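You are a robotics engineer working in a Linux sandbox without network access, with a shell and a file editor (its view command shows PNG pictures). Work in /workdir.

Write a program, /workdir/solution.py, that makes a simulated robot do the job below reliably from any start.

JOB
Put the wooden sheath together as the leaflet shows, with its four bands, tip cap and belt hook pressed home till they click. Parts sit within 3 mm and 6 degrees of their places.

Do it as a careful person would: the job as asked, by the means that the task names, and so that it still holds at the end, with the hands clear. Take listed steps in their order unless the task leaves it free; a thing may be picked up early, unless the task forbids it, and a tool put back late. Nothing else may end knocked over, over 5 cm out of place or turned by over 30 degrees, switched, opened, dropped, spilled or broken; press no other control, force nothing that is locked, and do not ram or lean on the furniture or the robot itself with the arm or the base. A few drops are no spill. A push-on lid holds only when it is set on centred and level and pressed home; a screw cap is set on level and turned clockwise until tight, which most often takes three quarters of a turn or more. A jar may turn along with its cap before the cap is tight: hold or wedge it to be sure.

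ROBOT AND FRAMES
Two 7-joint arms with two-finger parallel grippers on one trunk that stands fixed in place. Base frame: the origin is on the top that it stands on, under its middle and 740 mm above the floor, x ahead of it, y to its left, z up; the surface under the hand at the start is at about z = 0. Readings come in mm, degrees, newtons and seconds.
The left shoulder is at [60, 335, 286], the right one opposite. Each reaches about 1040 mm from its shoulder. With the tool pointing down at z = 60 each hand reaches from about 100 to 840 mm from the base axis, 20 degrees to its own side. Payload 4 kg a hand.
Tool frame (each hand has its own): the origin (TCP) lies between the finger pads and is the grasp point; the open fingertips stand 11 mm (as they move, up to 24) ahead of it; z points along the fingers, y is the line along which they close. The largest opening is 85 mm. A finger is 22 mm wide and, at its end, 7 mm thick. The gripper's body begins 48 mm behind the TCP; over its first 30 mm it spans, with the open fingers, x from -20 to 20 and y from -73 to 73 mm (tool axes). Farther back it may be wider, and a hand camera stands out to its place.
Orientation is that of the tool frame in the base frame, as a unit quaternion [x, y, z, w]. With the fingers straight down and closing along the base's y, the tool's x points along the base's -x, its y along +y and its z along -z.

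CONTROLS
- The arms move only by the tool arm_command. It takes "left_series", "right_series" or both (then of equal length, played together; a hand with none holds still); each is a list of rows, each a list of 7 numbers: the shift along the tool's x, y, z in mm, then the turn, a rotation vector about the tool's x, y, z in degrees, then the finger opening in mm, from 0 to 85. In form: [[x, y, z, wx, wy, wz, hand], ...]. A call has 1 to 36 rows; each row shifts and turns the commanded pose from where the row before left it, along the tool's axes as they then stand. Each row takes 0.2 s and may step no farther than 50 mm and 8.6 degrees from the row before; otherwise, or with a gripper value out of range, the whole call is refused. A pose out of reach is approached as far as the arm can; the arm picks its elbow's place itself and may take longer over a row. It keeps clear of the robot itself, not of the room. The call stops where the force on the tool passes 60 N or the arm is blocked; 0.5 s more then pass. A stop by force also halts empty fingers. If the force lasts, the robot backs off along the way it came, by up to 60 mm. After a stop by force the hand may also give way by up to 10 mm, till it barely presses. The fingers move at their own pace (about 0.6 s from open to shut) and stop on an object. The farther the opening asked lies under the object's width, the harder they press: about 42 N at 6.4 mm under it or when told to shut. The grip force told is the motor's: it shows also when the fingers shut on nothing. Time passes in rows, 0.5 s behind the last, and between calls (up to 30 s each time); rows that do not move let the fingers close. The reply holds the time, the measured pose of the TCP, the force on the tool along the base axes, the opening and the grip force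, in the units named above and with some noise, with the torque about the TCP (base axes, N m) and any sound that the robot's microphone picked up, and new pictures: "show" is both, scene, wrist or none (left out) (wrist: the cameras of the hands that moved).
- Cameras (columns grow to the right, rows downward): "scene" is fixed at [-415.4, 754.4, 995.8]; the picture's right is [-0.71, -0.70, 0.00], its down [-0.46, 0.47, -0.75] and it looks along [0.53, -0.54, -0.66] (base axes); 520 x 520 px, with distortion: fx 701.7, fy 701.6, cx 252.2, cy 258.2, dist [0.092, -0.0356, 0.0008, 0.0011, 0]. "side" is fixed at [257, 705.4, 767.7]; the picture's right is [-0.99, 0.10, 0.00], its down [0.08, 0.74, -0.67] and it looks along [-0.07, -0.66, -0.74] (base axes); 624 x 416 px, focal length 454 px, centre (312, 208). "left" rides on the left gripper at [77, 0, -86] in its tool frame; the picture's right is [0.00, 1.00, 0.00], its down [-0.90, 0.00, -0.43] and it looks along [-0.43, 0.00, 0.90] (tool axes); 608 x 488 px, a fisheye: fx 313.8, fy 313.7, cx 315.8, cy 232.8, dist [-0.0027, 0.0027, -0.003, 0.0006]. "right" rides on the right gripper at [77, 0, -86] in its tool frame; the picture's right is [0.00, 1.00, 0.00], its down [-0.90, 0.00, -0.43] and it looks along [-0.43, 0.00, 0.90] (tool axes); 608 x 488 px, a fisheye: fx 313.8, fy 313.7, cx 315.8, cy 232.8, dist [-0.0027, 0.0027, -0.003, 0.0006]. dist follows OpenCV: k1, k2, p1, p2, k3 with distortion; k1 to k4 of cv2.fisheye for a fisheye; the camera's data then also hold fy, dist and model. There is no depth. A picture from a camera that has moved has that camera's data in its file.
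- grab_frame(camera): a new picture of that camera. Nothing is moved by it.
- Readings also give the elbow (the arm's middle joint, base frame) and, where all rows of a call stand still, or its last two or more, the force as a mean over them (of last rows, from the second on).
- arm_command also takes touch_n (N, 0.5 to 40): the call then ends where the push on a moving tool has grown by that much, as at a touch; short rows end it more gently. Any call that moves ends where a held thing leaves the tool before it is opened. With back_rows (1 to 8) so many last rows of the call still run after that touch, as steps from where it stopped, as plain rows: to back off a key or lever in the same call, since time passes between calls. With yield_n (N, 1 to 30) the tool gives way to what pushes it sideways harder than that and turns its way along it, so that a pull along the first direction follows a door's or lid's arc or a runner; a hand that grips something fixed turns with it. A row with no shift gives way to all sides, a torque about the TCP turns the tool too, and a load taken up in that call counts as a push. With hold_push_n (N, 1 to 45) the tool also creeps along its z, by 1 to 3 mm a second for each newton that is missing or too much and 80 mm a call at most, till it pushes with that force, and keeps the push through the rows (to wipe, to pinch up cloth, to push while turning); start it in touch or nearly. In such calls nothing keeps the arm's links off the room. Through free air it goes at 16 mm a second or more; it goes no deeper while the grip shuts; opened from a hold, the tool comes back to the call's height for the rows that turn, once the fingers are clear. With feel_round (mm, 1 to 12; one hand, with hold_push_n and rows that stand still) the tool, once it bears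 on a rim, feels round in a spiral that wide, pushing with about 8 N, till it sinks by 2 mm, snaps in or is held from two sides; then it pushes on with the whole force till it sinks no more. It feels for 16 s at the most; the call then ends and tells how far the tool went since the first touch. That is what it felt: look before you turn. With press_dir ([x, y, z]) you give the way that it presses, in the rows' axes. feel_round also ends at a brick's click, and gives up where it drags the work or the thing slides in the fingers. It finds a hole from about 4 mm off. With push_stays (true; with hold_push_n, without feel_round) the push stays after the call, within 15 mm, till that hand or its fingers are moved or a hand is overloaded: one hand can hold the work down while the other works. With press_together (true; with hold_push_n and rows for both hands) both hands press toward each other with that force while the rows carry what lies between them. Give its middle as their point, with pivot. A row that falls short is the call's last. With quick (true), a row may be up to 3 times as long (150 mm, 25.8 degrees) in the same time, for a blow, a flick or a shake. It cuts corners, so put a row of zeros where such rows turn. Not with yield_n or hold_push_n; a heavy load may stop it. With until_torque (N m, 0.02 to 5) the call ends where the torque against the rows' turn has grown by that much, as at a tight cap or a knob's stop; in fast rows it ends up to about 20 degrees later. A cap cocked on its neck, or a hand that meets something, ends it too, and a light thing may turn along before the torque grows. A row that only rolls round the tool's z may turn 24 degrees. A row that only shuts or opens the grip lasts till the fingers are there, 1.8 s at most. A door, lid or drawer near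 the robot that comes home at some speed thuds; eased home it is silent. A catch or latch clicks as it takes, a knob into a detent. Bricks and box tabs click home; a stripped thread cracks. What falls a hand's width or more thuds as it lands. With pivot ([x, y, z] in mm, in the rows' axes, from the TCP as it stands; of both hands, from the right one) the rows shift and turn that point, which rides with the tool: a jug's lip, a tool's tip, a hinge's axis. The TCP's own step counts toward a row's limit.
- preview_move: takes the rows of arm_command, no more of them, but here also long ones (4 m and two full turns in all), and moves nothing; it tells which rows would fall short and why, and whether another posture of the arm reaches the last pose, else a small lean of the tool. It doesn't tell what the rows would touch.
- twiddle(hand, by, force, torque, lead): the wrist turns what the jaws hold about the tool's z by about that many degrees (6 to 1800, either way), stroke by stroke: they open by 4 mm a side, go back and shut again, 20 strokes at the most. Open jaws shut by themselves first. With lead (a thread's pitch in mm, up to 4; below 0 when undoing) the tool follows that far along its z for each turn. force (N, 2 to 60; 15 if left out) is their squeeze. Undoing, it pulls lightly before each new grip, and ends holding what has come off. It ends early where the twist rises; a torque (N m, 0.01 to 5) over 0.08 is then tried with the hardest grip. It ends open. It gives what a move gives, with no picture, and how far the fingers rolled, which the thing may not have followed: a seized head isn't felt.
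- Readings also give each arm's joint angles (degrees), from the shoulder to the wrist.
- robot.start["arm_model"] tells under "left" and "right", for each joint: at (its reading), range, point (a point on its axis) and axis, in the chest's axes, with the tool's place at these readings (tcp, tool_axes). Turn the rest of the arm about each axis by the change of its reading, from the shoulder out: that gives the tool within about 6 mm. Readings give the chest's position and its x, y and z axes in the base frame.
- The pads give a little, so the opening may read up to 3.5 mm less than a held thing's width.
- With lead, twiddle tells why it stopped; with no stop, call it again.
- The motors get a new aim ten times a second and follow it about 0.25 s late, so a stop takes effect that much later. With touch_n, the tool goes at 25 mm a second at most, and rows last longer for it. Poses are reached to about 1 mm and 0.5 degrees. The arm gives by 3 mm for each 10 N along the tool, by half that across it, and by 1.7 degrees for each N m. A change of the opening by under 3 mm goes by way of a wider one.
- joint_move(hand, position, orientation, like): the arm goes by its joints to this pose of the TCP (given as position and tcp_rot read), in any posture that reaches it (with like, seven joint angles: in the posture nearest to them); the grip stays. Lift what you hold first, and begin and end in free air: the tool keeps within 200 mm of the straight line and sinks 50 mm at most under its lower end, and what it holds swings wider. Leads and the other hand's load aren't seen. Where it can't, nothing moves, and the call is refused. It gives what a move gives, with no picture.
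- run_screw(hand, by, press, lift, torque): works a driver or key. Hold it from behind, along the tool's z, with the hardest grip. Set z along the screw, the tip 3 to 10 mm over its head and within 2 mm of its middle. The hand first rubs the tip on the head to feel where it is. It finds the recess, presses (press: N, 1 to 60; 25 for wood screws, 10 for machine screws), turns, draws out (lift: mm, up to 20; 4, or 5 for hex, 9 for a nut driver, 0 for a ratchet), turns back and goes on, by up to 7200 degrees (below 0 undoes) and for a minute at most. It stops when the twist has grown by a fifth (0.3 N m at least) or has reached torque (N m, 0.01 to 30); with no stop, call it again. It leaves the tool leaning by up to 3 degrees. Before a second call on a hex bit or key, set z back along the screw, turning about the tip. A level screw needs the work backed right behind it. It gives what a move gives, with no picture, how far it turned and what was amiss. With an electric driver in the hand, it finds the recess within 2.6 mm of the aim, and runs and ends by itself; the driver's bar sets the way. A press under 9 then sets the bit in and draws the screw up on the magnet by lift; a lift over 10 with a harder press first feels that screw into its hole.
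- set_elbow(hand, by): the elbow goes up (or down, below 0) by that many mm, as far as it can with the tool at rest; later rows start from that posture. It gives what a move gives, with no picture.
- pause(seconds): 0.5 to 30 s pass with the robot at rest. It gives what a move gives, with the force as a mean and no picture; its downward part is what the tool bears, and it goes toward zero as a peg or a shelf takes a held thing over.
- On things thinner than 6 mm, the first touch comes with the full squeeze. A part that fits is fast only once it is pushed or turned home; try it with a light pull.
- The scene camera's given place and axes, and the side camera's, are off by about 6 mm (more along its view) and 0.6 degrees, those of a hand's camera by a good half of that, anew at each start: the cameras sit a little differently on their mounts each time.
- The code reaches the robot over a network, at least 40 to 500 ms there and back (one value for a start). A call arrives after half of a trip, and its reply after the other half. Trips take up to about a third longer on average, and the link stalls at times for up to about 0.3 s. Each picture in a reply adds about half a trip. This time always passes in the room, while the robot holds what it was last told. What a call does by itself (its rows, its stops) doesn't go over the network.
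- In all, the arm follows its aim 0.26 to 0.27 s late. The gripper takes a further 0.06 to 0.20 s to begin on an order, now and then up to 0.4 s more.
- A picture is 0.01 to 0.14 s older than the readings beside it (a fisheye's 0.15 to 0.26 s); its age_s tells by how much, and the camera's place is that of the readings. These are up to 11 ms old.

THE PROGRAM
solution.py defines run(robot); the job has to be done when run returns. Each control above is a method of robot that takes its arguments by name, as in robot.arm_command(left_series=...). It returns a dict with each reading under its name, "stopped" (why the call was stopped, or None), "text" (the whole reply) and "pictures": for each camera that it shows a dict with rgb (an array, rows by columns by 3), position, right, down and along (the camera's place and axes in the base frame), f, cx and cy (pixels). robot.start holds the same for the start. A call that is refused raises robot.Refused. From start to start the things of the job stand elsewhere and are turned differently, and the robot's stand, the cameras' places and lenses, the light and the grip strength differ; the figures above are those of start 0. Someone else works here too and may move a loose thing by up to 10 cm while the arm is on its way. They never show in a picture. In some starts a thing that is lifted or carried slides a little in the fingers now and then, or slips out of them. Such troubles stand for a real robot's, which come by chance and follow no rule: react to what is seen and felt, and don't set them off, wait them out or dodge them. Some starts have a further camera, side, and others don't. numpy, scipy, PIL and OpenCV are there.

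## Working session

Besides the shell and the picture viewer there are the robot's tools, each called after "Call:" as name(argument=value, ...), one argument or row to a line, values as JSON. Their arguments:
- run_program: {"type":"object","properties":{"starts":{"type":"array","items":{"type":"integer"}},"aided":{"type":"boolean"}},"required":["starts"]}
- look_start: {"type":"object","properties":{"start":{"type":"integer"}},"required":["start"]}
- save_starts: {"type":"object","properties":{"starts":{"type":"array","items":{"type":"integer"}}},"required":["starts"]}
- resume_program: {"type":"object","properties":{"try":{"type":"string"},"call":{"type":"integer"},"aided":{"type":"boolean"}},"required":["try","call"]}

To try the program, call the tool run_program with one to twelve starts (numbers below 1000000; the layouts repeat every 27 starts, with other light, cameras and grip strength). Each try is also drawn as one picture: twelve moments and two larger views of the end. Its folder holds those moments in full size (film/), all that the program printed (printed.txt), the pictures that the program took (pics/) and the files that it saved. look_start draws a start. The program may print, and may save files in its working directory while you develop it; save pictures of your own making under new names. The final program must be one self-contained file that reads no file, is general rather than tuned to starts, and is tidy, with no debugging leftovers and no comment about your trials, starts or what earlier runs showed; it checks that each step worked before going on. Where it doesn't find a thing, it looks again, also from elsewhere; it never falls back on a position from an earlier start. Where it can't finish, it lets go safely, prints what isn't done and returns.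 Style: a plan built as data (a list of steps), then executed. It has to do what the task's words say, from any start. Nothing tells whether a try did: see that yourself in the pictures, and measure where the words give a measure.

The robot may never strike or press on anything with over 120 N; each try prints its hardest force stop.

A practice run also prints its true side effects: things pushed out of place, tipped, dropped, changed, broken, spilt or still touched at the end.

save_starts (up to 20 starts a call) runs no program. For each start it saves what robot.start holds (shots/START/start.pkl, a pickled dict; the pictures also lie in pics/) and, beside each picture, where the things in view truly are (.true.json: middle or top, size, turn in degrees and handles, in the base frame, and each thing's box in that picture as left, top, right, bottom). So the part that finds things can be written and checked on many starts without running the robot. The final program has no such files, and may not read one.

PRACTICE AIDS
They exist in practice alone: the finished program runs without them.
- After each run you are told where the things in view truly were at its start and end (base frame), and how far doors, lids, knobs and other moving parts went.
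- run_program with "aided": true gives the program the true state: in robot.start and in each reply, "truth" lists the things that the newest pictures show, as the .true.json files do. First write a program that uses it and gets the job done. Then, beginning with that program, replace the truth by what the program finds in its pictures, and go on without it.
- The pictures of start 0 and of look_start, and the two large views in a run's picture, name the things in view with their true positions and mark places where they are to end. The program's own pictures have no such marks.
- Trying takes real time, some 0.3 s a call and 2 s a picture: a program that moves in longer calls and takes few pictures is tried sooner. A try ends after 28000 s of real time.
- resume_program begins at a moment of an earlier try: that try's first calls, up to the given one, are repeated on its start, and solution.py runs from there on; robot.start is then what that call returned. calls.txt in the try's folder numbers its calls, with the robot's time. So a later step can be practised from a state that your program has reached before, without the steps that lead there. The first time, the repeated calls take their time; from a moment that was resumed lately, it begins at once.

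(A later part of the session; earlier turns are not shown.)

```bash
cd /workdir && cat src/50_arms.py src/55_holds.py src/60_bench.py
```

```text
# ---------------------------------------------------------------- the arms and the room they have

UPPER_ARM, FOREARM, LINK_RADIUS = 421.0, 314.0, 55.0
SPAN = 256.0, 726.0         # how near to the shoulder and how far from it the wrist can be
TWIST_LIMIT = 152.0         # of the two rolling wrist joints together
WIDE_OPEN = 85.0


def tips_ahead(opening):
    """How far the fingertips stand ahead of the TCP."""
    return np.sqrt(3600 - (opening / 2 - 5) ** 2) - 35.9


def grip_pose(point, yaw, lean, width, across=0.0):
    """The tool pose that brings the fingertips' edge, at across mm along the tool's x, to a point."""
    return shift(*point) @ pointing(yaw, lean) @ shift(-across, 0, -tips_ahead(width))


def finger_boxes(opening):
    tip, half = tips_ahead(opening), opening / 2
    one = [((-11, half, tip - 38), (11, half + 7, tip)),
           ((-11, half, tip - 44), (11, half + 13, tip - 6)),
           ((-15, half - 2, tip - 55), (15, half + 31, tip - 40))]
    return one + [((a[0], -b[1], a[2]), (b[0], -a[1], b[2])) for a, b in one]


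def body_boxes(opening):
    half = 62 + 11 * opening / WIDE_OPEN
    return [((-20, -half, -95), (20, half, -48)), ((-56, -20, -122), (-30, 20, -84)),
            ((37, -14, -130), (98, 14, -84)), ((30, -47, -170), (81, 47, -142)),
            ((-37, -37, -240), (37, 37, -100)), ((-48, -48, -355), (48, 48, -240))]


@functools.lru_cache(None)
def hand_skin(opening, closing_to):
    """Points on the fingers, all the way as they close, and points on the rest of the hand."""
    sweep = np.linspace(opening, closing_to, int(np.ceil(abs(opening - closing_to) / 24)) + 1)
    fingers = np.vstack([box_skin(*box, 7.5) for width in sweep for box in finger_boxes(width)])
    fingers = fingers[np.argsort(-fingers[:, 2])]
    fingers = fingers[np.unique((fingers / 3).round(), axis=0, return_index=True)[1]]
    body = np.vstack([box_skin(*box, 20 if box[0][2] > -150 else 40) for box in body_boxes(opening)])
    return fingers, body


def shoulder_of(side):
    return np.array([60.0, 335.0 * side, 286.0])


def elbow_of(side, tools, swivel):
    """Where the elbow is when it is swung outward by swivel degrees from its highest place."""
    line = wrist_of(tools) - shoulder_of(side)
    span, way = norm(line)[..., None], unit(line)
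    level = unit(np.cross(UP, way))
    out = np.cross(way, level) * np.cos(np.radians(swivel)) + side * level * np.sin(np.radians(swivel))
    along = (UPPER_ARM ** 2 - FOREARM ** 2 + span ** 2) / (2 * span)
    return shoulder_of(side) + way * along + out * np.sqrt(np.maximum(UPPER_ARM ** 2 - along ** 2, 0))


def posture(side, tools):
    """The wrist's distance from the shoulder, its bend and its twist."""
    wrist, ahead = wrist_of(tools), tools[..., :3, 2]
    forearm = unit(wrist - elbow_of(side, tools, 0))
    level = unit(np.cross(UP, wrist - shoulder_of(side)))
    carried = level - (dot(level, ahead) / (1 + dot(forearm, ahead)))[..., None] * (forearm + ahead)
    twist = np.arctan2(dot(carried, tools[..., :3, 0]), -dot(carried, tools[..., :3, 1]))
    bend = np.arccos(np.clip(dot(forearm, ahead), -1, 1))
    return norm(wrist - shoulder_of(side)), np.degrees(bend), np.degrees(twist)


def upper_arm_rise(side, tools):
    """The upper arm's angle above the level; near 90 the shoulder's joints line up and the elbow swings about."""
    line, upper = wrist_of(tools) - shoulder_of(side), elbow_of(side, tools, 0) - shoulder_of(side)
    return np.degrees(np.arctan2(upper[..., 2], dot(upper[..., :2], unit(line[..., :2]))))


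def strain(side, tools):
    """Near 0 where the arm is at ease, growing toward its limits."""
    span, bend, twist = posture(side, tools)
    return (np.maximum(0, SPAN[0] + 40 - span) / 40 + np.maximum(0, span - SPAN[1] + 40) / 40
            + np.maximum(0, 20 - bend) / 20 + (twist / TWIST_LIMIT) ** 4)


def own_stand():
    """The post in the robot's middle and the two arms' columns."""
    post = [prism(circle(50), 0, 50), corners((-110, -30, 0), (70, 30, 110)), prism(circle(22) - (3, 0), 0, 220), prism(circle(30) - (45, 0), 0, 900)]
    return post + [prism(circle(52) + (60, 335 * side), 0, 360) for side in (1, -1)]


class Room:
    """The heights of all that stands on the table, and the wall behind it."""

    CORNER, SIZE, MARGINS = np.array([-250.0, -750.0]), 1500, (1.5, 8.0)

    def __init__(self, solids, wall):
        self.wall_normal, self.wall_distance = wall
        self.heights = np.zeros((2, self.SIZE, self.SIZE), np.float32)
        for solid in sorted(solids + own_stand(), key=lambda s: s[:, 2].max()):
            for heights, margin in zip(self.heights, self.MARGINS):
                grown = (solid[:, None, :2] + circle(margin, 8)).reshape(-1, 2) - self.CORNER
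                outline = cv2.convexHull((grown[:, ::-1] * 8).round().astype(np.int32))
                cv2.fillConvexPoly(heights, outline, float(solid[:, 2].max()), shift=3)

    def gap(self, points, wide=True):
        """How far each set of points stays above everything."""
        cells = np.clip(points[..., :2] - self.CORNER + 0.5, 0, self.SIZE - 1).astype(np.int32)
        return (points[..., 2] - self.heights[int(wide)][cells[..., 0], cells[..., 1]]).min(-1)

    def wall_gap(self, points):
        return self.wall_distance - points @ self.wall_normal

    def in_reach(self, side, tools):
        span, bend, twist = posture(side, tools)
        return ((span > SPAN[0]) & (span < SPAN[1]) & (bend < 108) & (np.abs(twist) < TWIST_LIMIT)
                & (upper_arm_rise(side, tools) < 78) & (self.wall_gap(elbow_of(side, tools, 22)) > LINK_RADIUS))

    def hand_gaps(self, tools, opening, closing_to):
        """The fingers' height above things with the narrow and the wide margin, and the body's."""
        fingers, body = (placed(tools, skin) for skin in hand_skin(round(opening), round(closing_to)))
        free = np.minimum(self.wall_gap(body).min(-1), self.wall_gap(fingers).min(-1)) > 15
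        return self.gap(fingers, wide=False), self.gap(fingers), np.where(free, self.gap(body), -1.0)


def link_line(a, b, count=8):
    return a[..., None, :] + (b - a)[..., None, :] * np.linspace(0, 1, count)[:, None]


class Arm:
    """Another arm as an obstacle."""

    def __init__(self, side, tool, opening, elbow=None):
        elbow = elbow_of(side, tool, 15) if elbow is None else elbow
        self.hand = cKDTree(placed(tool, np.vstack(hand_skin(round(opening), round(opening)))))
        self.links = cKDTree(np.vstack([link_line(shoulder_of(side), elbow, 16), link_line(elbow, wrist_of(tool), 12)]))

    def gap(self, side, tools, opening):
        """How near an arm with these tool poses comes to this one."""
        def nearest(tree, points):
            return np.minimum(tree.query(points, distance_upper_bound=200)[0].min(-1), 200)

        fingers, body = hand_skin(round(opening), round(opening))
        skin = placed(tools, np.vstack([fingers[::6], body[::2]]))
        elbows = elbow_of(side, tools, 15)
        links = np.concatenate([link_line(shoulder_of(side), elbows), link_line(elbows, wrist_of(tools))], -2)
        return np.min([nearest(self.hand, skin), nearest(self.links, skin) - LINK_RADIUS,
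                       nearest(self.hand, links) - LINK_RADIUS, nearest(self.links, links) - 2 * LINK_RADIUS], 0)


def sketch_ways(side, start, goal):
    """Ways from one tool pose to another, as stances: up, across and down. The lowest and straightest come first."""
    first, last = to_stance(start), to_stance(goal)
    short = wrap(last[3] - first[3])
    chance = np.random.default_rng(0)
    detours = [None, (400, 60 * side, 0.5), (420, 260 * side, 0.5), (540, 0, 0.5), (330, -100 * side, 0.5)]
    detours += [(chance.uniform(200, 600), side * chance.uniform(-200, 450), chance.uniform()) for _ in range(25)]
    for detour in detours:
        for level, swing in itertools.product((0, 75, 110, 160, 230, 310, 380), (short, short - 360 * np.sign(short))):
            end = np.r_[last[:3], first[3] + swing, last[4:]]
            across = [np.r_[s[:2], max(s[2], level), s[3:]] for s in (first, end)]
            if detour:
                part_way = across[0] + (across[1] - across[0]) * detour[2]
                across.insert(1, np.r_[detour[:2], part_way[2:4], 0, 0])
            if level == 0 or level > min(first[2], last[2]):
                yield [first, *across, end]


def free_ways(room, other, side, start, goal, opening, load=None, headroom=18.0):
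    """Those of the ways on which the arm stays in its range and clear of everything."""
    at_start, at_goal = other.gap(side, np.array([start, goal]), opening)
    arm_gap = min(at_start - 4, max(at_goal - 4, 4), 25)
    for way in sketch_ways(side, start, goal):
        whole = np.vstack([[start], blend(way, 25, 8)])
        span, bend, twist = posture(side, whole)
        elbow_gap, rise = room.wall_gap(elbow_of(side, whole, 22)), upper_arm_rise(side, whole)
        limits = [(np.abs(twist), TWIST_LIMIT + 8), (-span, 4 - SPAN[0]), (span, SPAN[1] + 4), (bend, 112),
                  (-elbow_gap, -LINK_RADIUS), (rise, 83)]
        if np.abs(np.diff(twist)).max() > 90 or any(value.max() > max(limit, value[0] + 3) for value, limit in limits):
            continue
        high = blend([way[1], *way[1:-1]], 14, 5)
        _, fingers, body = room.hand_gaps(high, opening, opening)
        if fingers.min() < headroom or body.min() < headroom / 2:
            continue
        if load is not None and room.gap(placed(high, load)).min() < headroom / 2:
            continue
        if other.gap(side, whole, opening).min() > arm_gap:
            yield way


# ---------------------------------------------------------------- driving the robot

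class Hand:
    """One hand: its readings, its moves and its pictures."""

    def __init__(self, rig, name, side):
        self.rig, self.name, self.side = rig, name, side
        self.opening = WIDE_OPEN
        self.mount = inverse(self.tool) @ View(rig.reply["pictures"][name]).pose      # the camera in the tool's frame
        self.load = None                        # the thing in the fingers
        self.grasp, self.gripped = None, 0.0    # how they took it, and how wide it was then

    def reading(self, what):
        return np.array(self.rig.reply[f"{self.name}_{what}"], float)

    @property
    def tool(self):
        pose = shift(*self.reading("position"))
        pose[:3, :3] = Rotation.from_quat(self.reading("tcp_rot")).as_matrix()
        return pose

    pose = tool

    @property
    def width(self):
        return float(self.reading("gripper_width"))

    @property
    def other(self):
        return next(hand for hand in self.rig.hands if hand is not self)

    def has_load(self):
        return self.load is not None and self.width > self.gripped - 2.5

    def as_obstacle(self):
        return Arm(self.side, self.tool, self.width, self.reading("elbow"))

    def rows(self, tools):
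        steps = inverse(np.vstack([[self.tool], tools[:-1]])) @ tools
        return [[*map(float, to_six(step)), float(self.opening)] for step in steps]

    def line_to(self, goal, step=25.0):
        first, last = to_stance(self.tool), to_stance(goal)
        last[3] = first[3] + wrap(last[3] - first[3])
        return blend([first, last], step, 6)

    def move(self, goal, step=25.0, **how):
        """Go straight to a tool pose; tells whether the move was stopped."""
        return self.rig.play({self: self.line_to(goal, step)}, **how)

    def rise(self, by, step=25.0, **how):
        return self.move(shift(z=by) @ self.tool, step, **how)

    def settle(self, goal, within=0.4, step=25.0):
        """Go to a tool pose and take out what is left of the error; the arm's joints stick a little, so it may take some goes."""
        aim = goal
        for attempt in range(8):
            if self.move(aim, step, still=1):
                raise Trouble(f"the {self.name} hand was stopped")
            error = to_six(inverse(self.tool) @ goal)
            if norm(error[:3] * (1, 1, 0.6)) < within + 0.07 * attempt and norm(error[3:]) < 0.6:
                return
            aim = self.tool @ from_six(0.7 * error)
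        if norm(error[:3]) > 2.5:
            raise Trouble(f"the {self.name} hand fell short of its aim")

    def ease(self):
        """Give way to what pushes on the hand, till hardly any force is left."""
        self.move(self.tool, still=2)
        for _ in range(4):
            force = self.reading("mean force")
            if norm(force) < 1.6:
                return
            self.move(shift(*0.6 * force) @ self.tool, 1.0, still=3)

    def grip(self, opening):
        self.opening = opening
        self.rig.play({self: self.tool[None]}, still=3)

    def can_follow(self, way):
        tools = blend(way, 60, 20)
        tools = tools[np.unique(np.linspace(0, len(tools) - 1, 36).round().astype(int))]
        return "fall short" not in self.rig.robot.preview_move(**{f"{self.name}_series": self.rows(tools)})["text"]

    def follow(self, way, room):
        """Drive along a way, in legs between which the elbow is kept up and off the wall; tells if it arrived."""
        tools = blend(way, 28 if self.load else 45, 8)
        leg = 6 if room.wall_gap(shoulder_of(self.side)) < 250 else 14
        for i in range(0, len(tools), leg):
            if self.rig.play({self: tools[i:i + leg]}, still=int(i + leg >= len(tools))):
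                raise Trouble(f"the {self.name} arm was stopped on its way")
            self.tuck_elbow(room)
            if norm(self.tool[:3, 3] - tools[i:i + leg][-1, :3, 3]) > 8:
                return False
        return True

    def tuck_elbow(self, room):
        elbow = self.reading("elbow")
        below = elbow_of(self.side, self.tool, 0)[2] - elbow[2]
        if below > (10 if room.wall_gap(elbow) < LINK_RADIUS + 70 else 40):
            self.rig.take(self.rig.robot.set_elbow(hand=self.name, by=float(below)))

    def picture(self):
        return View(self.rig.robot.grab_frame(camera=self.name)["pictures"][self.name], self)


class Rig:
    """The robot: both hands, its newest readings and what it has heard."""

    def __init__(self, robot):
        self.robot, self.reply = robot, robot.start
        self.clicks = self.pops = 0         # how often a part was heard to snap home, and to come loose
        self.hands = Hand(self, "left", 1), Hand(self, "right", -1)

    def take(self, reply):
        self.reply = reply
        heard = " ".join(re.findall(r"heard:(.*)", reply["text"]))
        self.clicks, self.pops = self.clicks + heard.count("snap"), self.pops + heard.count("pop")
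        return reply["stopped"]

    def play(self, ways, still=0, **how):
        """Move hands through tool poses, together; tells why they were stopped, if they were."""
        series = {f"{hand.name}_series": hand.rows(tools) + [[0.0] * 6 + [float(hand.opening)]] * still
                  for hand, tools in ways.items()}
        for i in range(0, max(map(len, series.values())), 36):
            stopped = self.take(self.robot.arm_command(**{k: rows[i:i + 36] for k, rows in series.items()}, **how))
            if stopped:
                return stopped
        return None
# ---------------------------------------------------------------- ways to hold each part

@dataclass(eq=False)
class Hold:
    """Where the tool is in a part's frame, how wide the part is there, and how much less good this is than the best."""
    pose: np.ndarray
    width: float
    cost: float = 0.0
    rough: bool = False         # good for moving the part, but not for fitting it


def low_corner(x, z, yaw, lean, width):
    """The tool pose whose fingertips have their lower corner at this x and z."""
    return grip_pose((x, 0, z), yaw, lean, width, 11 * np.sign(lean))


def centred(x, z, yaw, lean, width):
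    """The tool pose whose fingertips have their middle at this x, and their lower corner at this z."""
    return grip_pose((x, 0, z + 11 * abs(np.sin(np.radians(lean)))), yaw, lean, width)


def upright_holds(places, bottom, width, leans=(0, -15, 15, -30, 30)):
    """Holds across y from above, for some places along x; width tells how wide the part is at each."""
    return [Hold(centred(x + np.cos(np.radians(yaw)) * lean / 10, bottom, yaw, lean, width(x)), width(x), abs(lean) / 30 + abs(x - places[0]) / 60)
            for x in places for yaw in (0, 180) for lean in leans]


def tumbling_holds(frame, half_x, half_z, width):
    """Holds across a box's y, slanted so that it can be taken lying on one side and put down on the next."""
    holds = []
    for quarter, yaw in itertools.product(range(4), (0, 180)):
        long, high = (half_z, half_x) if quarter % 2 else (half_x, half_z)
        inward = (long - 1.5 - 22 * np.cos(np.radians(32))) * np.cos(np.radians(yaw))
        holds.append(Hold(frame @ turn(y=90 * quarter) @ low_corner(inward, 1.5 - high, yaw, 32, width), width, 1.5))
    return holds


def endwise_holds(frame, length, x, z):
    """Holds by a part's two ends, for where there is no room beside it."""
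    return [Hold(frame @ turn(z=quarter) @ centred(x, z, yaw, lean, length), length, 3.0, True)
            for quarter in (90, -90) for yaw, lean in ((180, 30), (180, 45), (0, -30), (0, -45))]


def brass_holds(shape, length, width, height):
    """The first hold is the one for threading: the hand leans toward the sheath's tip, with its camera underneath."""
    middle = shape.middle[0]
    frame = shift(middle)
    holds = ([Hold(frame @ centred(min(3, 15 - middle), 2.2 - height / 2, 180, WORK_LEAN, width), width)]
             + upright_holds([middle], 3 - height / 2, lambda x: width, ALL_LEANS)
             + tumbling_holds(frame, length / 2, height / 2, width)[:4]
             + tumbling_holds(frame @ turn(x=90), length / 2, width / 2, height)[:4]
             + endwise_holds(frame, length, *((-2, 1.8 - height / 2) if shape is CAP else (width / 2 - 8, height / 2 - 16))))
    every_way = [replace(hold, pose=look @ hold.pose) for look in shape.looks for hold in holds]
    return [every_way[i] for i in sorted(np.unique([hold.pose.round(2) + 0.0 for hold in every_way], axis=0, return_index=True)[1])]


def peg_holds():
    """For a standing peg, also hard by a wall; for one that lies and is to be stood up; and for one that lies and is only to be moved."""
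    lying = turn(y=-90)
    by_the_edge = [grip_pose((0, 0, 1.5), 0, 0, 6, across) for across in (8.5, -8.5)]
    return ([Hold(grip_pose((0, 0, 1.5), 0, 0, 6, 6.5), 6)]
            + [Hold(low_corner(-np.sign(lean) * inward, z, 0, lean, 6), 6, abs(lean) / 25 + 0.5 * (lean < 0) + (size > 30) + z - 0.6)
               for size, inward, z in ((15, 4.0, 0.6), (30, 2.5, 0.6), (45, 0.0, 0.6), (45, 0.0, 3.0)) for lean in (size, -size)]
            + [Hold(pose, 6, 1.0) for pose in by_the_edge]
            + [Hold(shift(z=4) @ turn(x=roll) @ shift(z=-1.5) @ pose, 6.5, 6.0, True) for pose in by_the_edge for roll in (35, -35)]
            + [Hold(lying @ low_corner(4.6, -2.4, 0, -60, 6), 6, 1.0), Hold(lying @ centred(5, -2.3, 0, 0, 6), 6, 0.5)]
            + [Hold(lying @ low_corner(-lean / 20, -2.4, 0, lean, 6), 6, 2.0) for lean in (-30, 30)])


def wood_width(x):
    return 2 * half_width(x)


WORK_LEAN = 25.0
ALL_LEANS = 0, -15, 15, -30, 30, -45, 45, -60
HOLDS = {
    PEG: peg_holds(),
    BACK: upright_holds([150, 118], 1.5, wood_width),
    FRONT: upright_holds([150, 118, 180], 3.0, wood_width),
    SHEATH: upright_holds([115, 166], 1.5, wood_width),
    CAP: brass_holds(CAP, 35, 36, 25),
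    HOOK: (upright_holds([0], 2.0, lambda x: 18, ALL_LEANS) + tumbling_holds(shift(*HOOK.middle) @ turn(z=90), 8.8, 13, 49.6)
           + endwise_holds(shift(*HOOK.middle), 49.6, -2, -10)
           + [Hold(centred(x, 6.0, yaw, -60, 18), 18, 4.0, True) for x, yaw in ((13, 0), (-8, 180))]),
    **{band: brass_holds(band, 15, *size) for band, size in zip(BANDS, [(58, 32), (53, 30), (48, 28), (43, 26.5)])},
}
# ---------------------------------------------------------------- the bench: what is where, and getting there

CAMERA_AT = np.array([77.0, 0.0, -86.0])                # in the tool's frame
GAZE = np.array([-np.sin(0.27), 0.0, np.cos(0.27)])     # the middle of what the fingers leave free
YAWS = np.arange(-180, 180, 15.0)
HOVER = 45.0                                            # how far over a grasp the hand waits and looks


class Bench:
    """The robot at its table, and what it knows of the things there."""

    def __init__(self, robot):
        self.rig = Rig(robot)
        self.hands = self.rig.hands
        self.active = self.hands[0]
        self.body, self.front, self.hook = Thing(BACK), Thing(FRONT), Thing(HOOK)
        self.pegs = [Thing(PEG) for _ in HOLES]
        self.brass = [Thing(shape) for shape in (*BANDS, CAP)]
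        self.leaflet, self.plate = Thing(LEAFLET), Thing(PLATE)
        self.things = [self.body, self.front, self.hook, *self.pegs, *self.brass, self.plate]
        self.wall, self.parks, self.parked_arms = None, {}, {}
        self.setbacks = []          # hands and tool poses that led to trouble, each with what it costs to try again
        self.blocked = None         # a thing that the fingers could not get at
        self.surveyed = self.stand_chosen = self.inspected = False

    def known(self, without=None):
        """The things whose place is known, less one thing or hand and all that moves with it."""
        gone = [without or self] + [thing for thing in self.things if thing.lost]
        return [thing for thing in self.things if not any(map(thing.moves_with, gone))]

    def room(self, without=None, graze=0.0):
        """What the hands have to keep clear of; the plate is fixed, so they may be let graze it by some mm."""
        solids = [solid - graze * UP * (thing is self.plate) for thing in self.known(without) for solid in thing.solids()]
        return Room(solids + [placed(self.leaflet.pose, solid) for solid in LEAFLET_SOLIDS], self.wall)

    def note_leaflet(self, pose):
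        """The leaflet stands before the wall, which runs along the table; the hands wait clear of both."""
        self.leaflet.pose = pose
        normal = turn(z=90 * round(heading(pose) / 90))[:3, 1]
        self.wall = normal, max((placed(pose, LEAFLET_SOLIDS[0]) @ normal).max(), 410.0)
        room = self.room()
        for hand in self.hands:
            wrists = [(490, 420, 0), (450, 540, 0), (470, 150, -60), (460, 110, -60), (440, 60, -60)]
            tools = np.array([shift(x, y * hand.side, 655) @ pointing(180, lean) @ shift(z=WRIST_TO_TCP) for x, y, lean in wrists])
            free = room.in_reach(hand.side, tools) & (room.hand_gaps(tools, WIDE_OPEN, WIDE_OPEN)[2] > 0)
            self.parks[hand] = tools[free.argmax()]
            self.parked_arms[hand] = Arm(hand.side, self.parks[hand], WIDE_OPEN)

    def travel(self, hand, goal):
        """Bring a hand to a tool pose through free air; tells whether there was a way."""
        room, opening = self.room(hand), hand.width if hand.load else max(hand.width, hand.opening)
        load = [placed(inverse(hand.tool) @ thing.pose, thing.shape.skin) for thing in self.known() if thing.moves_with(hand)]
        ways = free_ways(room, hand.other.as_obstacle(), hand.side, hand.tool, goal, opening, np.vstack(load) if load else None)
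        for way in itertools.islice(ways, 0, 18, 3):
            if hand.can_follow(way):
                return hand.follow(way, room)
        return False

    def park(self, hand):
        if norm(hand.tool[:3, 3] - self.parks[hand][:3, 3]) < 20 or self.travel(hand, self.parks[hand]):
            return
        if not (self.travel(hand.other, self.parks[hand.other]) and self.travel(hand, self.parks[hand])):
            raise Trouble(f"the {hand.name} hand found no way to its waiting place")

    def go(self, hand, goal):
        """Travel with the other hand out of the way, unless it is at work too."""
        if not hand.other.load:
            self.park(hand.other)
        self.active = hand
        return self.travel(hand, goal)

    def hover(self, hand, tool):
        """Bring a hand over a tool pose; where there is no way, that pose is avoided from then on."""
        if not self.go(hand, shift(z=HOVER) @ tool):
            self.setbacks.append((hand, tool, 30))
            raise NoWay(f"the {hand.name} hand found no free way")

    def other_arm(self, hand):
        return hand.other.as_obstacle() if hand.other.load else self.parked_arms[hand.other]

    def look(self, target, distance, lean=-15.0, yaw=None, hands=None, headroom=40.0):
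        """Take a picture of a point from about this distance, lean and yaw; None if no hand gets there."""
        room, options = self.room(), []
        stances = np.array(list(itertools.product(YAWS, (-45, -30, -15, 0, 15, 30))), float)
        tools = np.array([shift(*target) @ pointing(*stance) for stance in stances]) @ shift(*-(CAMERA_AT + distance * GAZE))
        sight = link_line(placed(tools, CAMERA_AT[None])[:, 0], target + (0, 0, 45), 20)
        for hand in hands or [hand for hand in self.hands if not hand.load]:
            cost = np.abs(stances[:, 1] - lean) / 15 + strain(hand.side, tools) + 1.2 * (hand is not self.active)
            if yaw is None:
                cost += np.abs(wrap(stances[:, 0] - to_stance(hand.tool)[3])) / 150
            else:
                cost += np.abs(wrap(2 * (stances[:, 0] - yaw[0])) / 2 if yaw[1] else wrap(stances[:, 0] - yaw[0])) / 20
            good = np.flatnonzero(room.in_reach(hand.side, tools) & (room.gap(sight) > 0))
            options += [(cost[i], hand.side, i) for i in good]
        failures = 0
        for _, side, i in sorted(options):
            hand = self.hands[side < 0]
            _, fingers, body = room.hand_gaps(tools[i], WIDE_OPEN, WIDE_OPEN)
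            if min(fingers, body) < 20 or tools[i, 2, 3] < headroom + 20 or self.other_arm(hand).gap(side, tools[i], WIDE_OPEN) < 35:
                continue
            if self.go(hand, tools[i]):
                return hand.picture()
            failures += 1
            if failures > 4:
                break
        return None
```

```bash
cd /workdir && cat src/65_survey.py src/70_handling.py
```

```text
# ---------------------------------------------------------------- looking the table over

SURE = 0.53         # the least score at which a thing counts as recognised


def find_room(bench):
    """Find the leaflet, and with it the wall, before any wide move; if need be the hands rise and look round."""
    hands = {hand.name: hand for hand in bench.hands}
    views = [View(picture, hands.get(name)) for name, picture in bench.rig.robot.start["pictures"].items()]
    rolls = {hand: min(-50, 50, key=lambda roll: abs(posture(hand.side, hand.tool @ turn(z=roll))[2])) for hand in bench.hands}
    for _ in range(5):
        pose = find_leaflet(views)
        if pose is not None:
            return bench.note_leaflet(pose)
        for hand in bench.hands:
            hand.rise(max(330 - hand.tool[2, 3], 0))
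            hand.move(hand.tool @ turn(z=rolls[hand]), still=1)
            views.append(hand.picture())
    raise Trouble("the leaflet is not in sight")


def sweep(bench, spots, distance=380.0):
    views = [bench.look(np.array([x, y, 0.0]), distance) for x, y in spots]
    return [view for view in views if view]


def table_spots(bench):
    """Points to look at so that the whole table is seen, in a zigzag along the wall."""
    normal = bench.wall[0]
    if abs(normal[0]) > 0.5:
        return np.array([(x, y) for k, y in enumerate((400, 130, -130, -400)) for x in (380, 130)[::(-1) ** k]])
    return np.array([(x, normal[1] * y) for k, x in enumerate((130, 380, 630, 880)) for y in (60, -190)[::(-1) ** k]])


def calibrate_camera(bench, hand):
    normal = bench.wall[0]
    middle = np.array([330.0, -30 * hand.side, 0]) if abs(normal[0]) > 0.5 else np.array([420.0, -100 * normal[1], 0])
    for spot in (middle, middle + (-70, 120 * hand.side, 0)):
        toward = np.degrees(np.arctan2(*(shoulder_of(hand.side) - spot)[1::-1]))
        stances = [(-110, -15, 230, (0, 70)), (-60, 15, 190, (-60, 0)), (0, -15, 190, (0, -90)),
                   (0, -15, 190, (0, 90)), (60, 15, 230, (60, 0)), (110, -15, 190, (0, -70))]
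        views = [bench.look(spot + placed(turn(z=toward), (*aside, 0)), distance, lean, (toward + yaw, False), [hand])
                 for yaw, lean, distance, aside in stances]
        if calibrate(hand, [view for view in views if view], spot) >= 35:
            return


def missing(things):
    return [thing for thing in things if thing.lost]


def find_halves(bench, views):
    halves, wrong = [thing for thing in (bench.body, bench.front) if thing in bench.things], []
    for _ in range(3):
        guess = find_half(views, [bench.leaflet, *bench.known(), *wrong], 13 if bench.body.shape is BACK else 22) if missing(halves) else None
        view = guess is not None and bench.look(placed(guess, BACK.middle), 240, yaw=(heading(guess) + 90, True))
        if not view:
            return
        rated = []
        for half in halves:
            riders = [Thing(thing.shape, guess @ thing.seat) for thing in bench.things if thing.carrier is half]
            pose, support = fit(half.shape, shift(z=rest_height(bench, half)) @ guess, [view], reaches=(12, 8, 5, 3, 2), others=riders)
            rated.append((support + 0.3 * pits_seen(view, half.shape, pose), support, half, pose))
        _, support, half, pose = max(rated, key=lambda entry: entry[0])
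        if support > 0.6:
            half.pose = pose
        else:
            wrong.append(Thing(BACK, guess))


def rest_height(bench, thing):
    """How far the bands on a thing keep it off the table."""
    return 1.8 * any(band.carrier is thing for band in bench.brass)


def from_the_side(bench, view, score, pose):
    """Which way the hook points shows only from its side."""
    middle = placed(pose, HOOK.middle)
    side = bench.look(middle, 175, 30, (heading(pose) + 90, True))
    return recognise([side, view], HOOK, middle, 0.0, bench.known()) if side else (score, pose)


def visit(bench, views, spots, shapes, floor, count):
    """Look closely at spots till so many showed one of the shapes; for each of those, every shape's score and pose."""
    found, spots = [], [spot for spot in spots if bench.wall[1] - spot @ bench.wall[0] > 20][:count + 6]
    while spots and len(found) < count:
        nearest = np.argmin([norm(spot - bench.active.tool[:3, 3]) for spot in spots[:count - len(found)]])
        spot = spots.pop(nearest)
        if any(norm(placed(results[0][1], shapes[0].middle) - spot) < 0.5 * np.ptp(shapes[0].points) for results in found):
            continue
        view = bench.look(spot, 175) or bench.look(spot, 260)
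        if view:
            results = [recognise([view, *views], shape, spot, floor, bench.known()) for shape in shapes]
            if shapes == [HOOK] and results[0][0] > SURE - 0.15:
                results = [from_the_side(bench, view, *results[0])]
            if shapes == [PEG] and not has_footing(bench, results[0][1][None, :3, 3], floor)[0]:
                continue
            if max(score for score, _ in results) > SURE + 0.08 * bool(floor):
                found.append(results)
    return found


def has_footing(bench, points, floor):
    """Whether small things at these points would stand on the back, clear of its holes, or else on the free table."""
    if not floor:
        return bench.room().gap(points[:, None] * (1, 1, 0) + circle(1.5, 4) @ np.eye(2, 3), wide=False) > -1
    x, y, _ = placed(inverse(bench.body.pose), points).T
    on_back = (x > -10) & (x < 338) & (y > -half_width(x) - 3) & (y < np.maximum(half_width(x), 42 - 0.5 * x) + 3)
    return on_back & (norm(np.c_[x, y][:, None] - HOLES).min(1) > 4.5)


def way_round(bench, thing, pose):
    """Of the poses that look the same, the one most like the thing's last; at first, the parts point the way the halves do."""
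    models = [thing] if thing.seat is not None else [other for other in (bench.leaflet, bench.body, bench.front) if not other.lost]
    return max((pose @ look for look in thing.shape.looks), key=lambda trial: sum((trial * model.pose)[:3, :3].sum() for model in models))


def find_kind(bench, views, things, z, radius, floor=0.0):
    """Find those of some like-coloured things that are missing."""
    things = missing(things)
    if not things:
        return
    shapes, colour = list(dict.fromkeys(thing.shape for thing in things)), things[0].shape.colour
    masks = [thing for thing in bench.known() if thing.shape.colour == colour or (shapes == [PEG] and not (floor and thing is bench.body))]
    masks += [Thing(PEG, bench.body.pose @ shift(*hole, 4)) for hole in HOLES if floor]
    spots = find_spots(views, colour, floor + z, radius, [bench.leaflet, *masks])
    if floor and spots:
        spots = list(np.array(spots)[has_footing(bench, np.array(spots), floor)])
    found = visit(bench, views, spots, shapes, floor, len(things))
    if not found:
        return
    results = [[result[shapes.index(thing.shape)] for result in found] for thing in things]
    scores = [[score + 0.3 * (thing.seat is not None and norm(thing.middle - placed(pose, thing.shape.middle)) < 5) for score, pose in row]
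              for thing, row in zip(things, results)]
    for i, j in zip(*linear_sum_assignment(scores, maximize=True)):
        if results[i][j][0] > SURE - 0.08:
            things[i].pose = way_round(bench, things[i], results[i][j][1])


def take_stock(bench, views):
    """Find whichever of the missing things these views show."""
    find_halves(bench, views)
    if bench.plate.lost and (pose := find_plate(views, [bench.leaflet, *bench.known()])) is not None:
        bench.plate.pose = pose
    find_kind(bench, views, bench.brass, 14, 15)
    find_kind(bench, views, [bench.hook], 15, 10)
    pegs = [peg for peg in bench.pegs if peg in bench.things]
    if bench.body.shape is BACK and not bench.body.lost:
        find_kind(bench, views, pegs, 8, 3.5, BACK_HEIGHT)
    find_kind(bench, views, pegs, 7, 3.5)


def survey(bench):
    """The first look at everything."""
    if bench.wall is None:
        find_room(bench)
    views = sweep(bench, table_spots(bench))
    for hand in sorted(bench.hands, key=lambda hand: hand is not bench.active):
        calibrate_camera(bench, hand)
    pose, support = fit(LEAFLET, bench.leaflet.pose, views, reaches=(8, 5, 3))
    if support > 0.3:
        bench.note_leaflet(pose)
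    take_stock(bench, views)
    bench.surveyed = True


def locate(bench, *things):
    """Make sure of knowing where things are: look where a missing one last was, then all over from two sets of places."""
    for thing in things:
        rounds = [table_spots(bench), table_spots(bench) + (70, -90)]
        if thing.lost and thing.seat is not None:
            rounds.insert(0, thing.middle[:2] + [(45, 45), (-45, -45)])
        for spots in rounds:
            if thing.lost:
                take_stock(bench, sweep(bench, spots, 330.0 if len(spots) < 3 else 380.0))
        if thing.lost:
            raise Trouble(f"the {thing.shape.name} is nowhere to be seen")


def look_at_body(bench, lean=-15.0):
    """A picture of the whole back or sheath from its side."""
    body = bench.body
    locate(bench, body)
    view = bench.look(body.middle, 220, lean, (heading(body.pose) + 90, True))
    if not view:
        raise Trouble(f"no hand got a view of the {body.shape.name}")
    confirm(bench, body, view)
    return view


def confirm(bench, thing, view):
    """Refine where a thing lies from a close view, which has to be the clearer the more it differs; else the thing counts as lost."""
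    others = [other for other in bench.known() if other is not thing]
    pose, support = fit(thing.shape, thing.pose, [view], others=others)
    moved = norm(placed(pose, thing.shape.middle) - thing.middle)
    if support < np.interp(moved, (2, 7), (0.35, 0.6)):
        thing.lose()
        raise Trouble(f"the {thing.shape.name} is not where it was")
    thing.pose = pose
# ---------------------------------------------------------------- taking things up and putting them down

@dataclass(eq=False)
class Grasp:
    """A hand with one of a thing's holds, where the thing has a certain pose."""
    hand: Hand
    hold: Hold
    pose: np.ndarray
    opening: float = WIDE_OPEN
    cost: float = 0.0

    @property
    def tool(self):
        return self.pose @ self.hold.pose


def grasp_costs(bench, room, hand, tools, width):
    """What it costs to have a hand at each tool pose, round something so wide, and how far to open it there."""
    costs, openings = np.full(len(tools), np.inf), np.full(len(tools), width + 16)
    able = np.flatnonzero((tools[:, 2, 2] < -0.48) & (np.abs(tools[:, 2, 1]) < 0.6))
    able = able[room.in_reach(hand.side, tools[able]) & room.in_reach(hand.side, shift(z=HOVER) @ tools[able])]
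    effort = strain(hand.side, tools[able]) + 0.3 * (hand is not bench.active)
    marks = circle(60, 3) @ np.eye(2, 3)
    for other, tool, price in bench.setbacks:
        effort += price * (other is hand) * (norm(placed(tools[able], marks) - placed(tool, marks)).max(-1) < 25)
    for slack, price, if_close in ((16, 0.0, 3.0), (8, 1.0, 1.5)) if len(able) else ():
        narrow, wide, body = room.hand_gaps(tools[able], width + slack, width)
        cost = np.where((narrow > 0.2) & (body > 2), effort + price + if_close * (wide < 0) + ramp(body, 20, 0), np.inf)
        better = cost < costs[able]
        costs[able[better]], openings[able[better]] = cost[better], width + slack
    return costs, openings


def grasp_table(bench, room, shape, poses, pairs=None):
    """The easiest grasp for each hand and hold (the rows) at each of some poses (the columns), with the other arm parked."""
    turned, table = np.array(poses)[:, None] @ np.array(shape.twins), []
    for hand, hold in pairs or itertools.product(bench.hands, HOLDS[shape]):
        tools = (turned @ hold.pose).reshape(-1, 4, 4)
        costs, openings = grasp_costs(bench, room, hand, tools, hold.width)
        across = np.isfinite(costs) & (hand.side * wrist_of(tools)[:, 1] < 0)
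        if across.any():
            gaps = bench.parked_arms[hand.other].gap(hand.side, shift(z=HOVER) @ tools[across], hold.width + 16)
            costs[across] += np.where(gaps > 10, 2 * ramp(gaps, 50, 10), np.inf)
        costs, openings = costs.reshape(turned.shape[:2]), openings.reshape(turned.shape[:2])
        table.append([Grasp(hand, hold, turned[i, j], openings[i, j], costs[i, j] + hold.cost / 2) for i, j in enumerate(costs.argmin(1))])
    return table


def costs_of(grasps):
    return np.vectorize(lambda grasp: grasp.cost, otypes=[float])(grasps)


def ends_at(bench, thing, goals):
    """For each hand and hold, the easiest grasp with which a thing can be left at one of some poses."""
    ends = [min(row, key=lambda grasp: grasp.cost) for row in grasp_table(bench, bench.room(thing), thing.shape, goals)]
    return [replace(end, cost=np.inf) if end.hold.rough else end for end in ends]


def stations(room, shape, count=5):
    """Poses on clear parts of the table's middle at which a thing may be put down for a while."""
    grid = table_grid((420, 0), 240, 30).reshape(-1, 3)
    clear = cv2.distanceTransform((room.heights[0] == 0).astype(np.uint8), cv2.DIST_L2, 3)[tuple((grid[:, :2] - room.CORNER).astype(int).T)]
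    worth = np.minimum(clear, 70) - 0.08 * norm(grid - (380, 0, 0)) - 1000 * (room.wall_gap(grid) < 150)
    rests, poses = [], []
    for rest in (rest @ shift(*shape.middle) @ look @ shift(*-shape.middle) for rest in shape.rests for look in shape.looks):
        if not any(np.allclose((rest @ twin)[2], other[2]) for twin in shape.twins for other in rests):
            rests.append(rest)
    for _ in range(count):
        spot = grid[worth.argmax()]
        worth -= 500 * (norm(grid - spot) < 110)
        poses += [shift(*spot) @ turn(z=yaw) @ rest for rest in rests for yaw in YAWS[::2]]
    poses = np.array(poses)
    return poses[room.gap(placed(poses, shape.skin)) > -0.5]


def plan_move(bench, thing, ends):
    """The grasp to take a thing with and the one to leave it with: one of its ends, or a station on the way there. None if there is no way."""
    room = bench.room(thing)
    for graze in (0, 2, 4):
        takes = [row[0] for row in grasp_table(bench, bench.room(thing, graze), thing.shape, [thing.pose])]
        if np.isfinite(costs_of(takes).min()):
            break
    else:
        return None
    puts, values = list(ends), costs_of(ends)
    if (costs_of(takes) + values).min() > 7 and len(poses := stations(room, thing.shape)):
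        table = grasp_table(bench, room, thing.shape, poses)
        costs = costs_of(table)
        for _ in range(4):
            by_way_of = costs + (costs + values[:, None]).min(0) + 3
            for row in np.flatnonzero(by_way_of.min(1) < values):
                values[row], puts[row] = by_way_of[row].min(), table[row][by_way_of[row].argmin()]
    totals = costs_of(takes) + values
    return None if np.isinf(totals.min()) else (takes[totals.argmin()], puts[totals.argmin()])


def close_on(bench, hand, thing, hold):
    """Come down on a thing from over it and grip it."""
    tool = thing.pose @ hold.pose
    if hand.move(shift(z=16) @ tool, 10, touch_n=5) or hand.settle(shift(z=15) @ tool, 1.0) or hand.move(shift(z=1.5) @ tool, 5, touch_n=5):
        bench.setbacks.append((hand, tool, 5))
        raise Trouble(f"the fingers met something on their way to the {thing.shape.name}")
    hand.settle(tool, 0.7)
    hand.grip(0.0)
    if abs(hand.width - hold.width + 0.5) > 2.5:
        if not mix_up(bench, thing, hand.width - hold.width) and not thing.carrier:
            thing.lose()
        raise Trouble(f"the fingers hold {hand.width:.0f} mm of the {thing.shape.name}, not {hold.width:.0f}")


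def mix_up(bench, thing, excess):
    """A band that is a size or two off in the fingers is another of the bands; tells whether the two were swapped."""
    size = BANDS.index(thing.shape) - round(excess / 5) if thing.shape in BANDS else -1
    if not 0 <= size < len(BANDS) or thing.carrier or (other := bench.brass[size]).carrier or other is thing:
        return False
    thing.seat, thing.lost, other.seat, other.lost = other.seat, other.lost, thing.seat, thing.lost
    return True


def take(bench, thing, grasp):
    """Look at a thing from close over it and grip it; the fingers centre it."""
    hand, thing.pose = grasp.hand, grasp.pose
    hand.opening = grasp.opening
    bench.hover(hand, grasp.tool)
    confirm(bench, thing, hand.picture())
    moved = norm(thing.middle - placed(grasp.pose, thing.shape.middle))
    if moved > 10:
        raise Trouble(f"the {thing.shape.name} has shifted")
    if moved > 2:
        hand.move(shift(z=HOVER) @ thing.pose @ grasp.hold.pose)
    close_on(bench, hand, thing, grasp.hold)
    thing.ride(hand)
    thing.seat = from_six(to_six(thing.seat @ grasp.hold.pose) * (1, 0, 1, 0, 1, 0)) @ inverse(grasp.hold.pose)
    hand.load, hand.gripped, hand.grasp = thing, hand.width, grasp


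def lift(hand, by):
    if hand.rise(min(by, 6.0), 3) or hand.rise(by - 6, 12, still=1) or not hand.has_load():
        raise Trouble(f"the {hand.load.shape.name} did not come up")


def look_in_hand(bench, hand, views):
    """Find how a thing sits in the fingers, in which it may have slid or tipped."""
    thing = hand.load
    others = [other for other in bench.known() if other.carrier and other is not thing]
    pose, support = fit(thing.shape, thing.pose, views, (0.5, 0.03, 0.1, 0.03, 1.0, 0.1), others=others, axes=hand.tool)
    if not hand.has_load() or (support < 0.25 and thing.shape is not PEG):
        raise Trouble(f"the {thing.shape.name} does not sit in the fingers as it should")
    if support > 0.3:
        thing.pose = pose


def let_go(hand, opening, carrier=None):
    hand.grip(opening)
    thing, hand.load = hand.load, None
    thing.ride(carrier)


def put_down(bench, grasp):
    hand, thing, pose = grasp.hand, grasp.hand.load, grasp.pose.copy()
    if thing is bench.body:
        pose[2, 3] = rest_height(bench, thing)
    tool = pose @ inverse(thing.seat)
    bench.hover(hand, tool)
    if hand.move(shift(z=3) @ tool, 10, touch_n=4):
        raise Trouble(f"the {thing.shape.name} met something on its way down")
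    hand.settle(shift(z=2.5) @ tool, 1.0)
    hand.move(shift(z=-1 if thing is bench.body else -0.3) @ tool, 0.7, touch_n=6 if thing.shape.colour == "wood" else 2)
    let_go(hand, grasp.opening)
    thing.pose = pose
    hand.rise(HOVER, 12)


def fetch(bench, thing, ends):
    """Get a thing into a hand, held as one of its ends needs, which is given; on the way it may be put down and taken anew."""
    for _ in range(12):
        if not (move := plan_move(bench, thing, ends)):
            break
        first, last = move
        try:
            take(bench, thing, first)
        except NoWay:
            continue
        lift(first.hand, HOVER)
        if last in ends:
            return last
        put_down(bench, last)
    bench.blocked = thing
    raise Trouble(f"no way was found to move the {thing.shape.name}")


def carry(bench, thing, goals):
    put_down(bench, fetch(bench, thing, ends_at(bench, thing, goals)))


def stow(bench, hand):
    """Put the held thing down on a clear part of the table."""
    room, shape = bench.room(hand.load), hand.load.shape
    grasps = grasp_table(bench, room, shape, stations(room, shape), [(hand, hand.grasp.hold)])[0]
    put_down(bench, min(grasps, key=lambda grasp: grasp.cost))


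def places_apart(bench, thing, other, distance):
    """The nearest free poses for a thing that are at least this far from another thing."""
    room, steps, skin = bench.room(thing), table_grid((0, 0), 180, 15).reshape(-1, 3), thinned(thing.shape.skin, 8)
    poses = np.array([shift(*step + thing.middle) @ turn(z=yaw) @ shift(*-thing.middle) @ thing.pose for step in steps for yaw in (0, -20, 20)])
    skins = placed(poses, skin)
    free = (room.gap(skins) > -0.5) & (room.wall_gap(skins).min(1) > 100) & (norm(skins - other.middle).min(1) > distance)
    effort = norm(skins - placed(thing.pose, skin)).max(1) + 0.6 * norm(skins.mean(1) - (400, 0, 0))
    return poses[free][np.argsort(effort[free])[:12]]


def make_room(bench):
    """Move the nearest thing that can be moved away from one that the fingers cannot get at."""
    gaps = {thing: norm(placed(thing.pose, thing.shape.skin) - bench.blocked.middle).min()
            for thing in bench.known(bench.blocked) if not thing.carrier and thing is not bench.plate}
    for thing in sorted(gaps, key=gaps.get):
        if gaps[thing] < 70 and len(goals := places_apart(bench, thing, bench.blocked, max(gaps[thing] + 25, 50))):
            if plan_move(bench, thing, ends_at(bench, thing, goals)):
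                return carry(bench, thing, goals)
```

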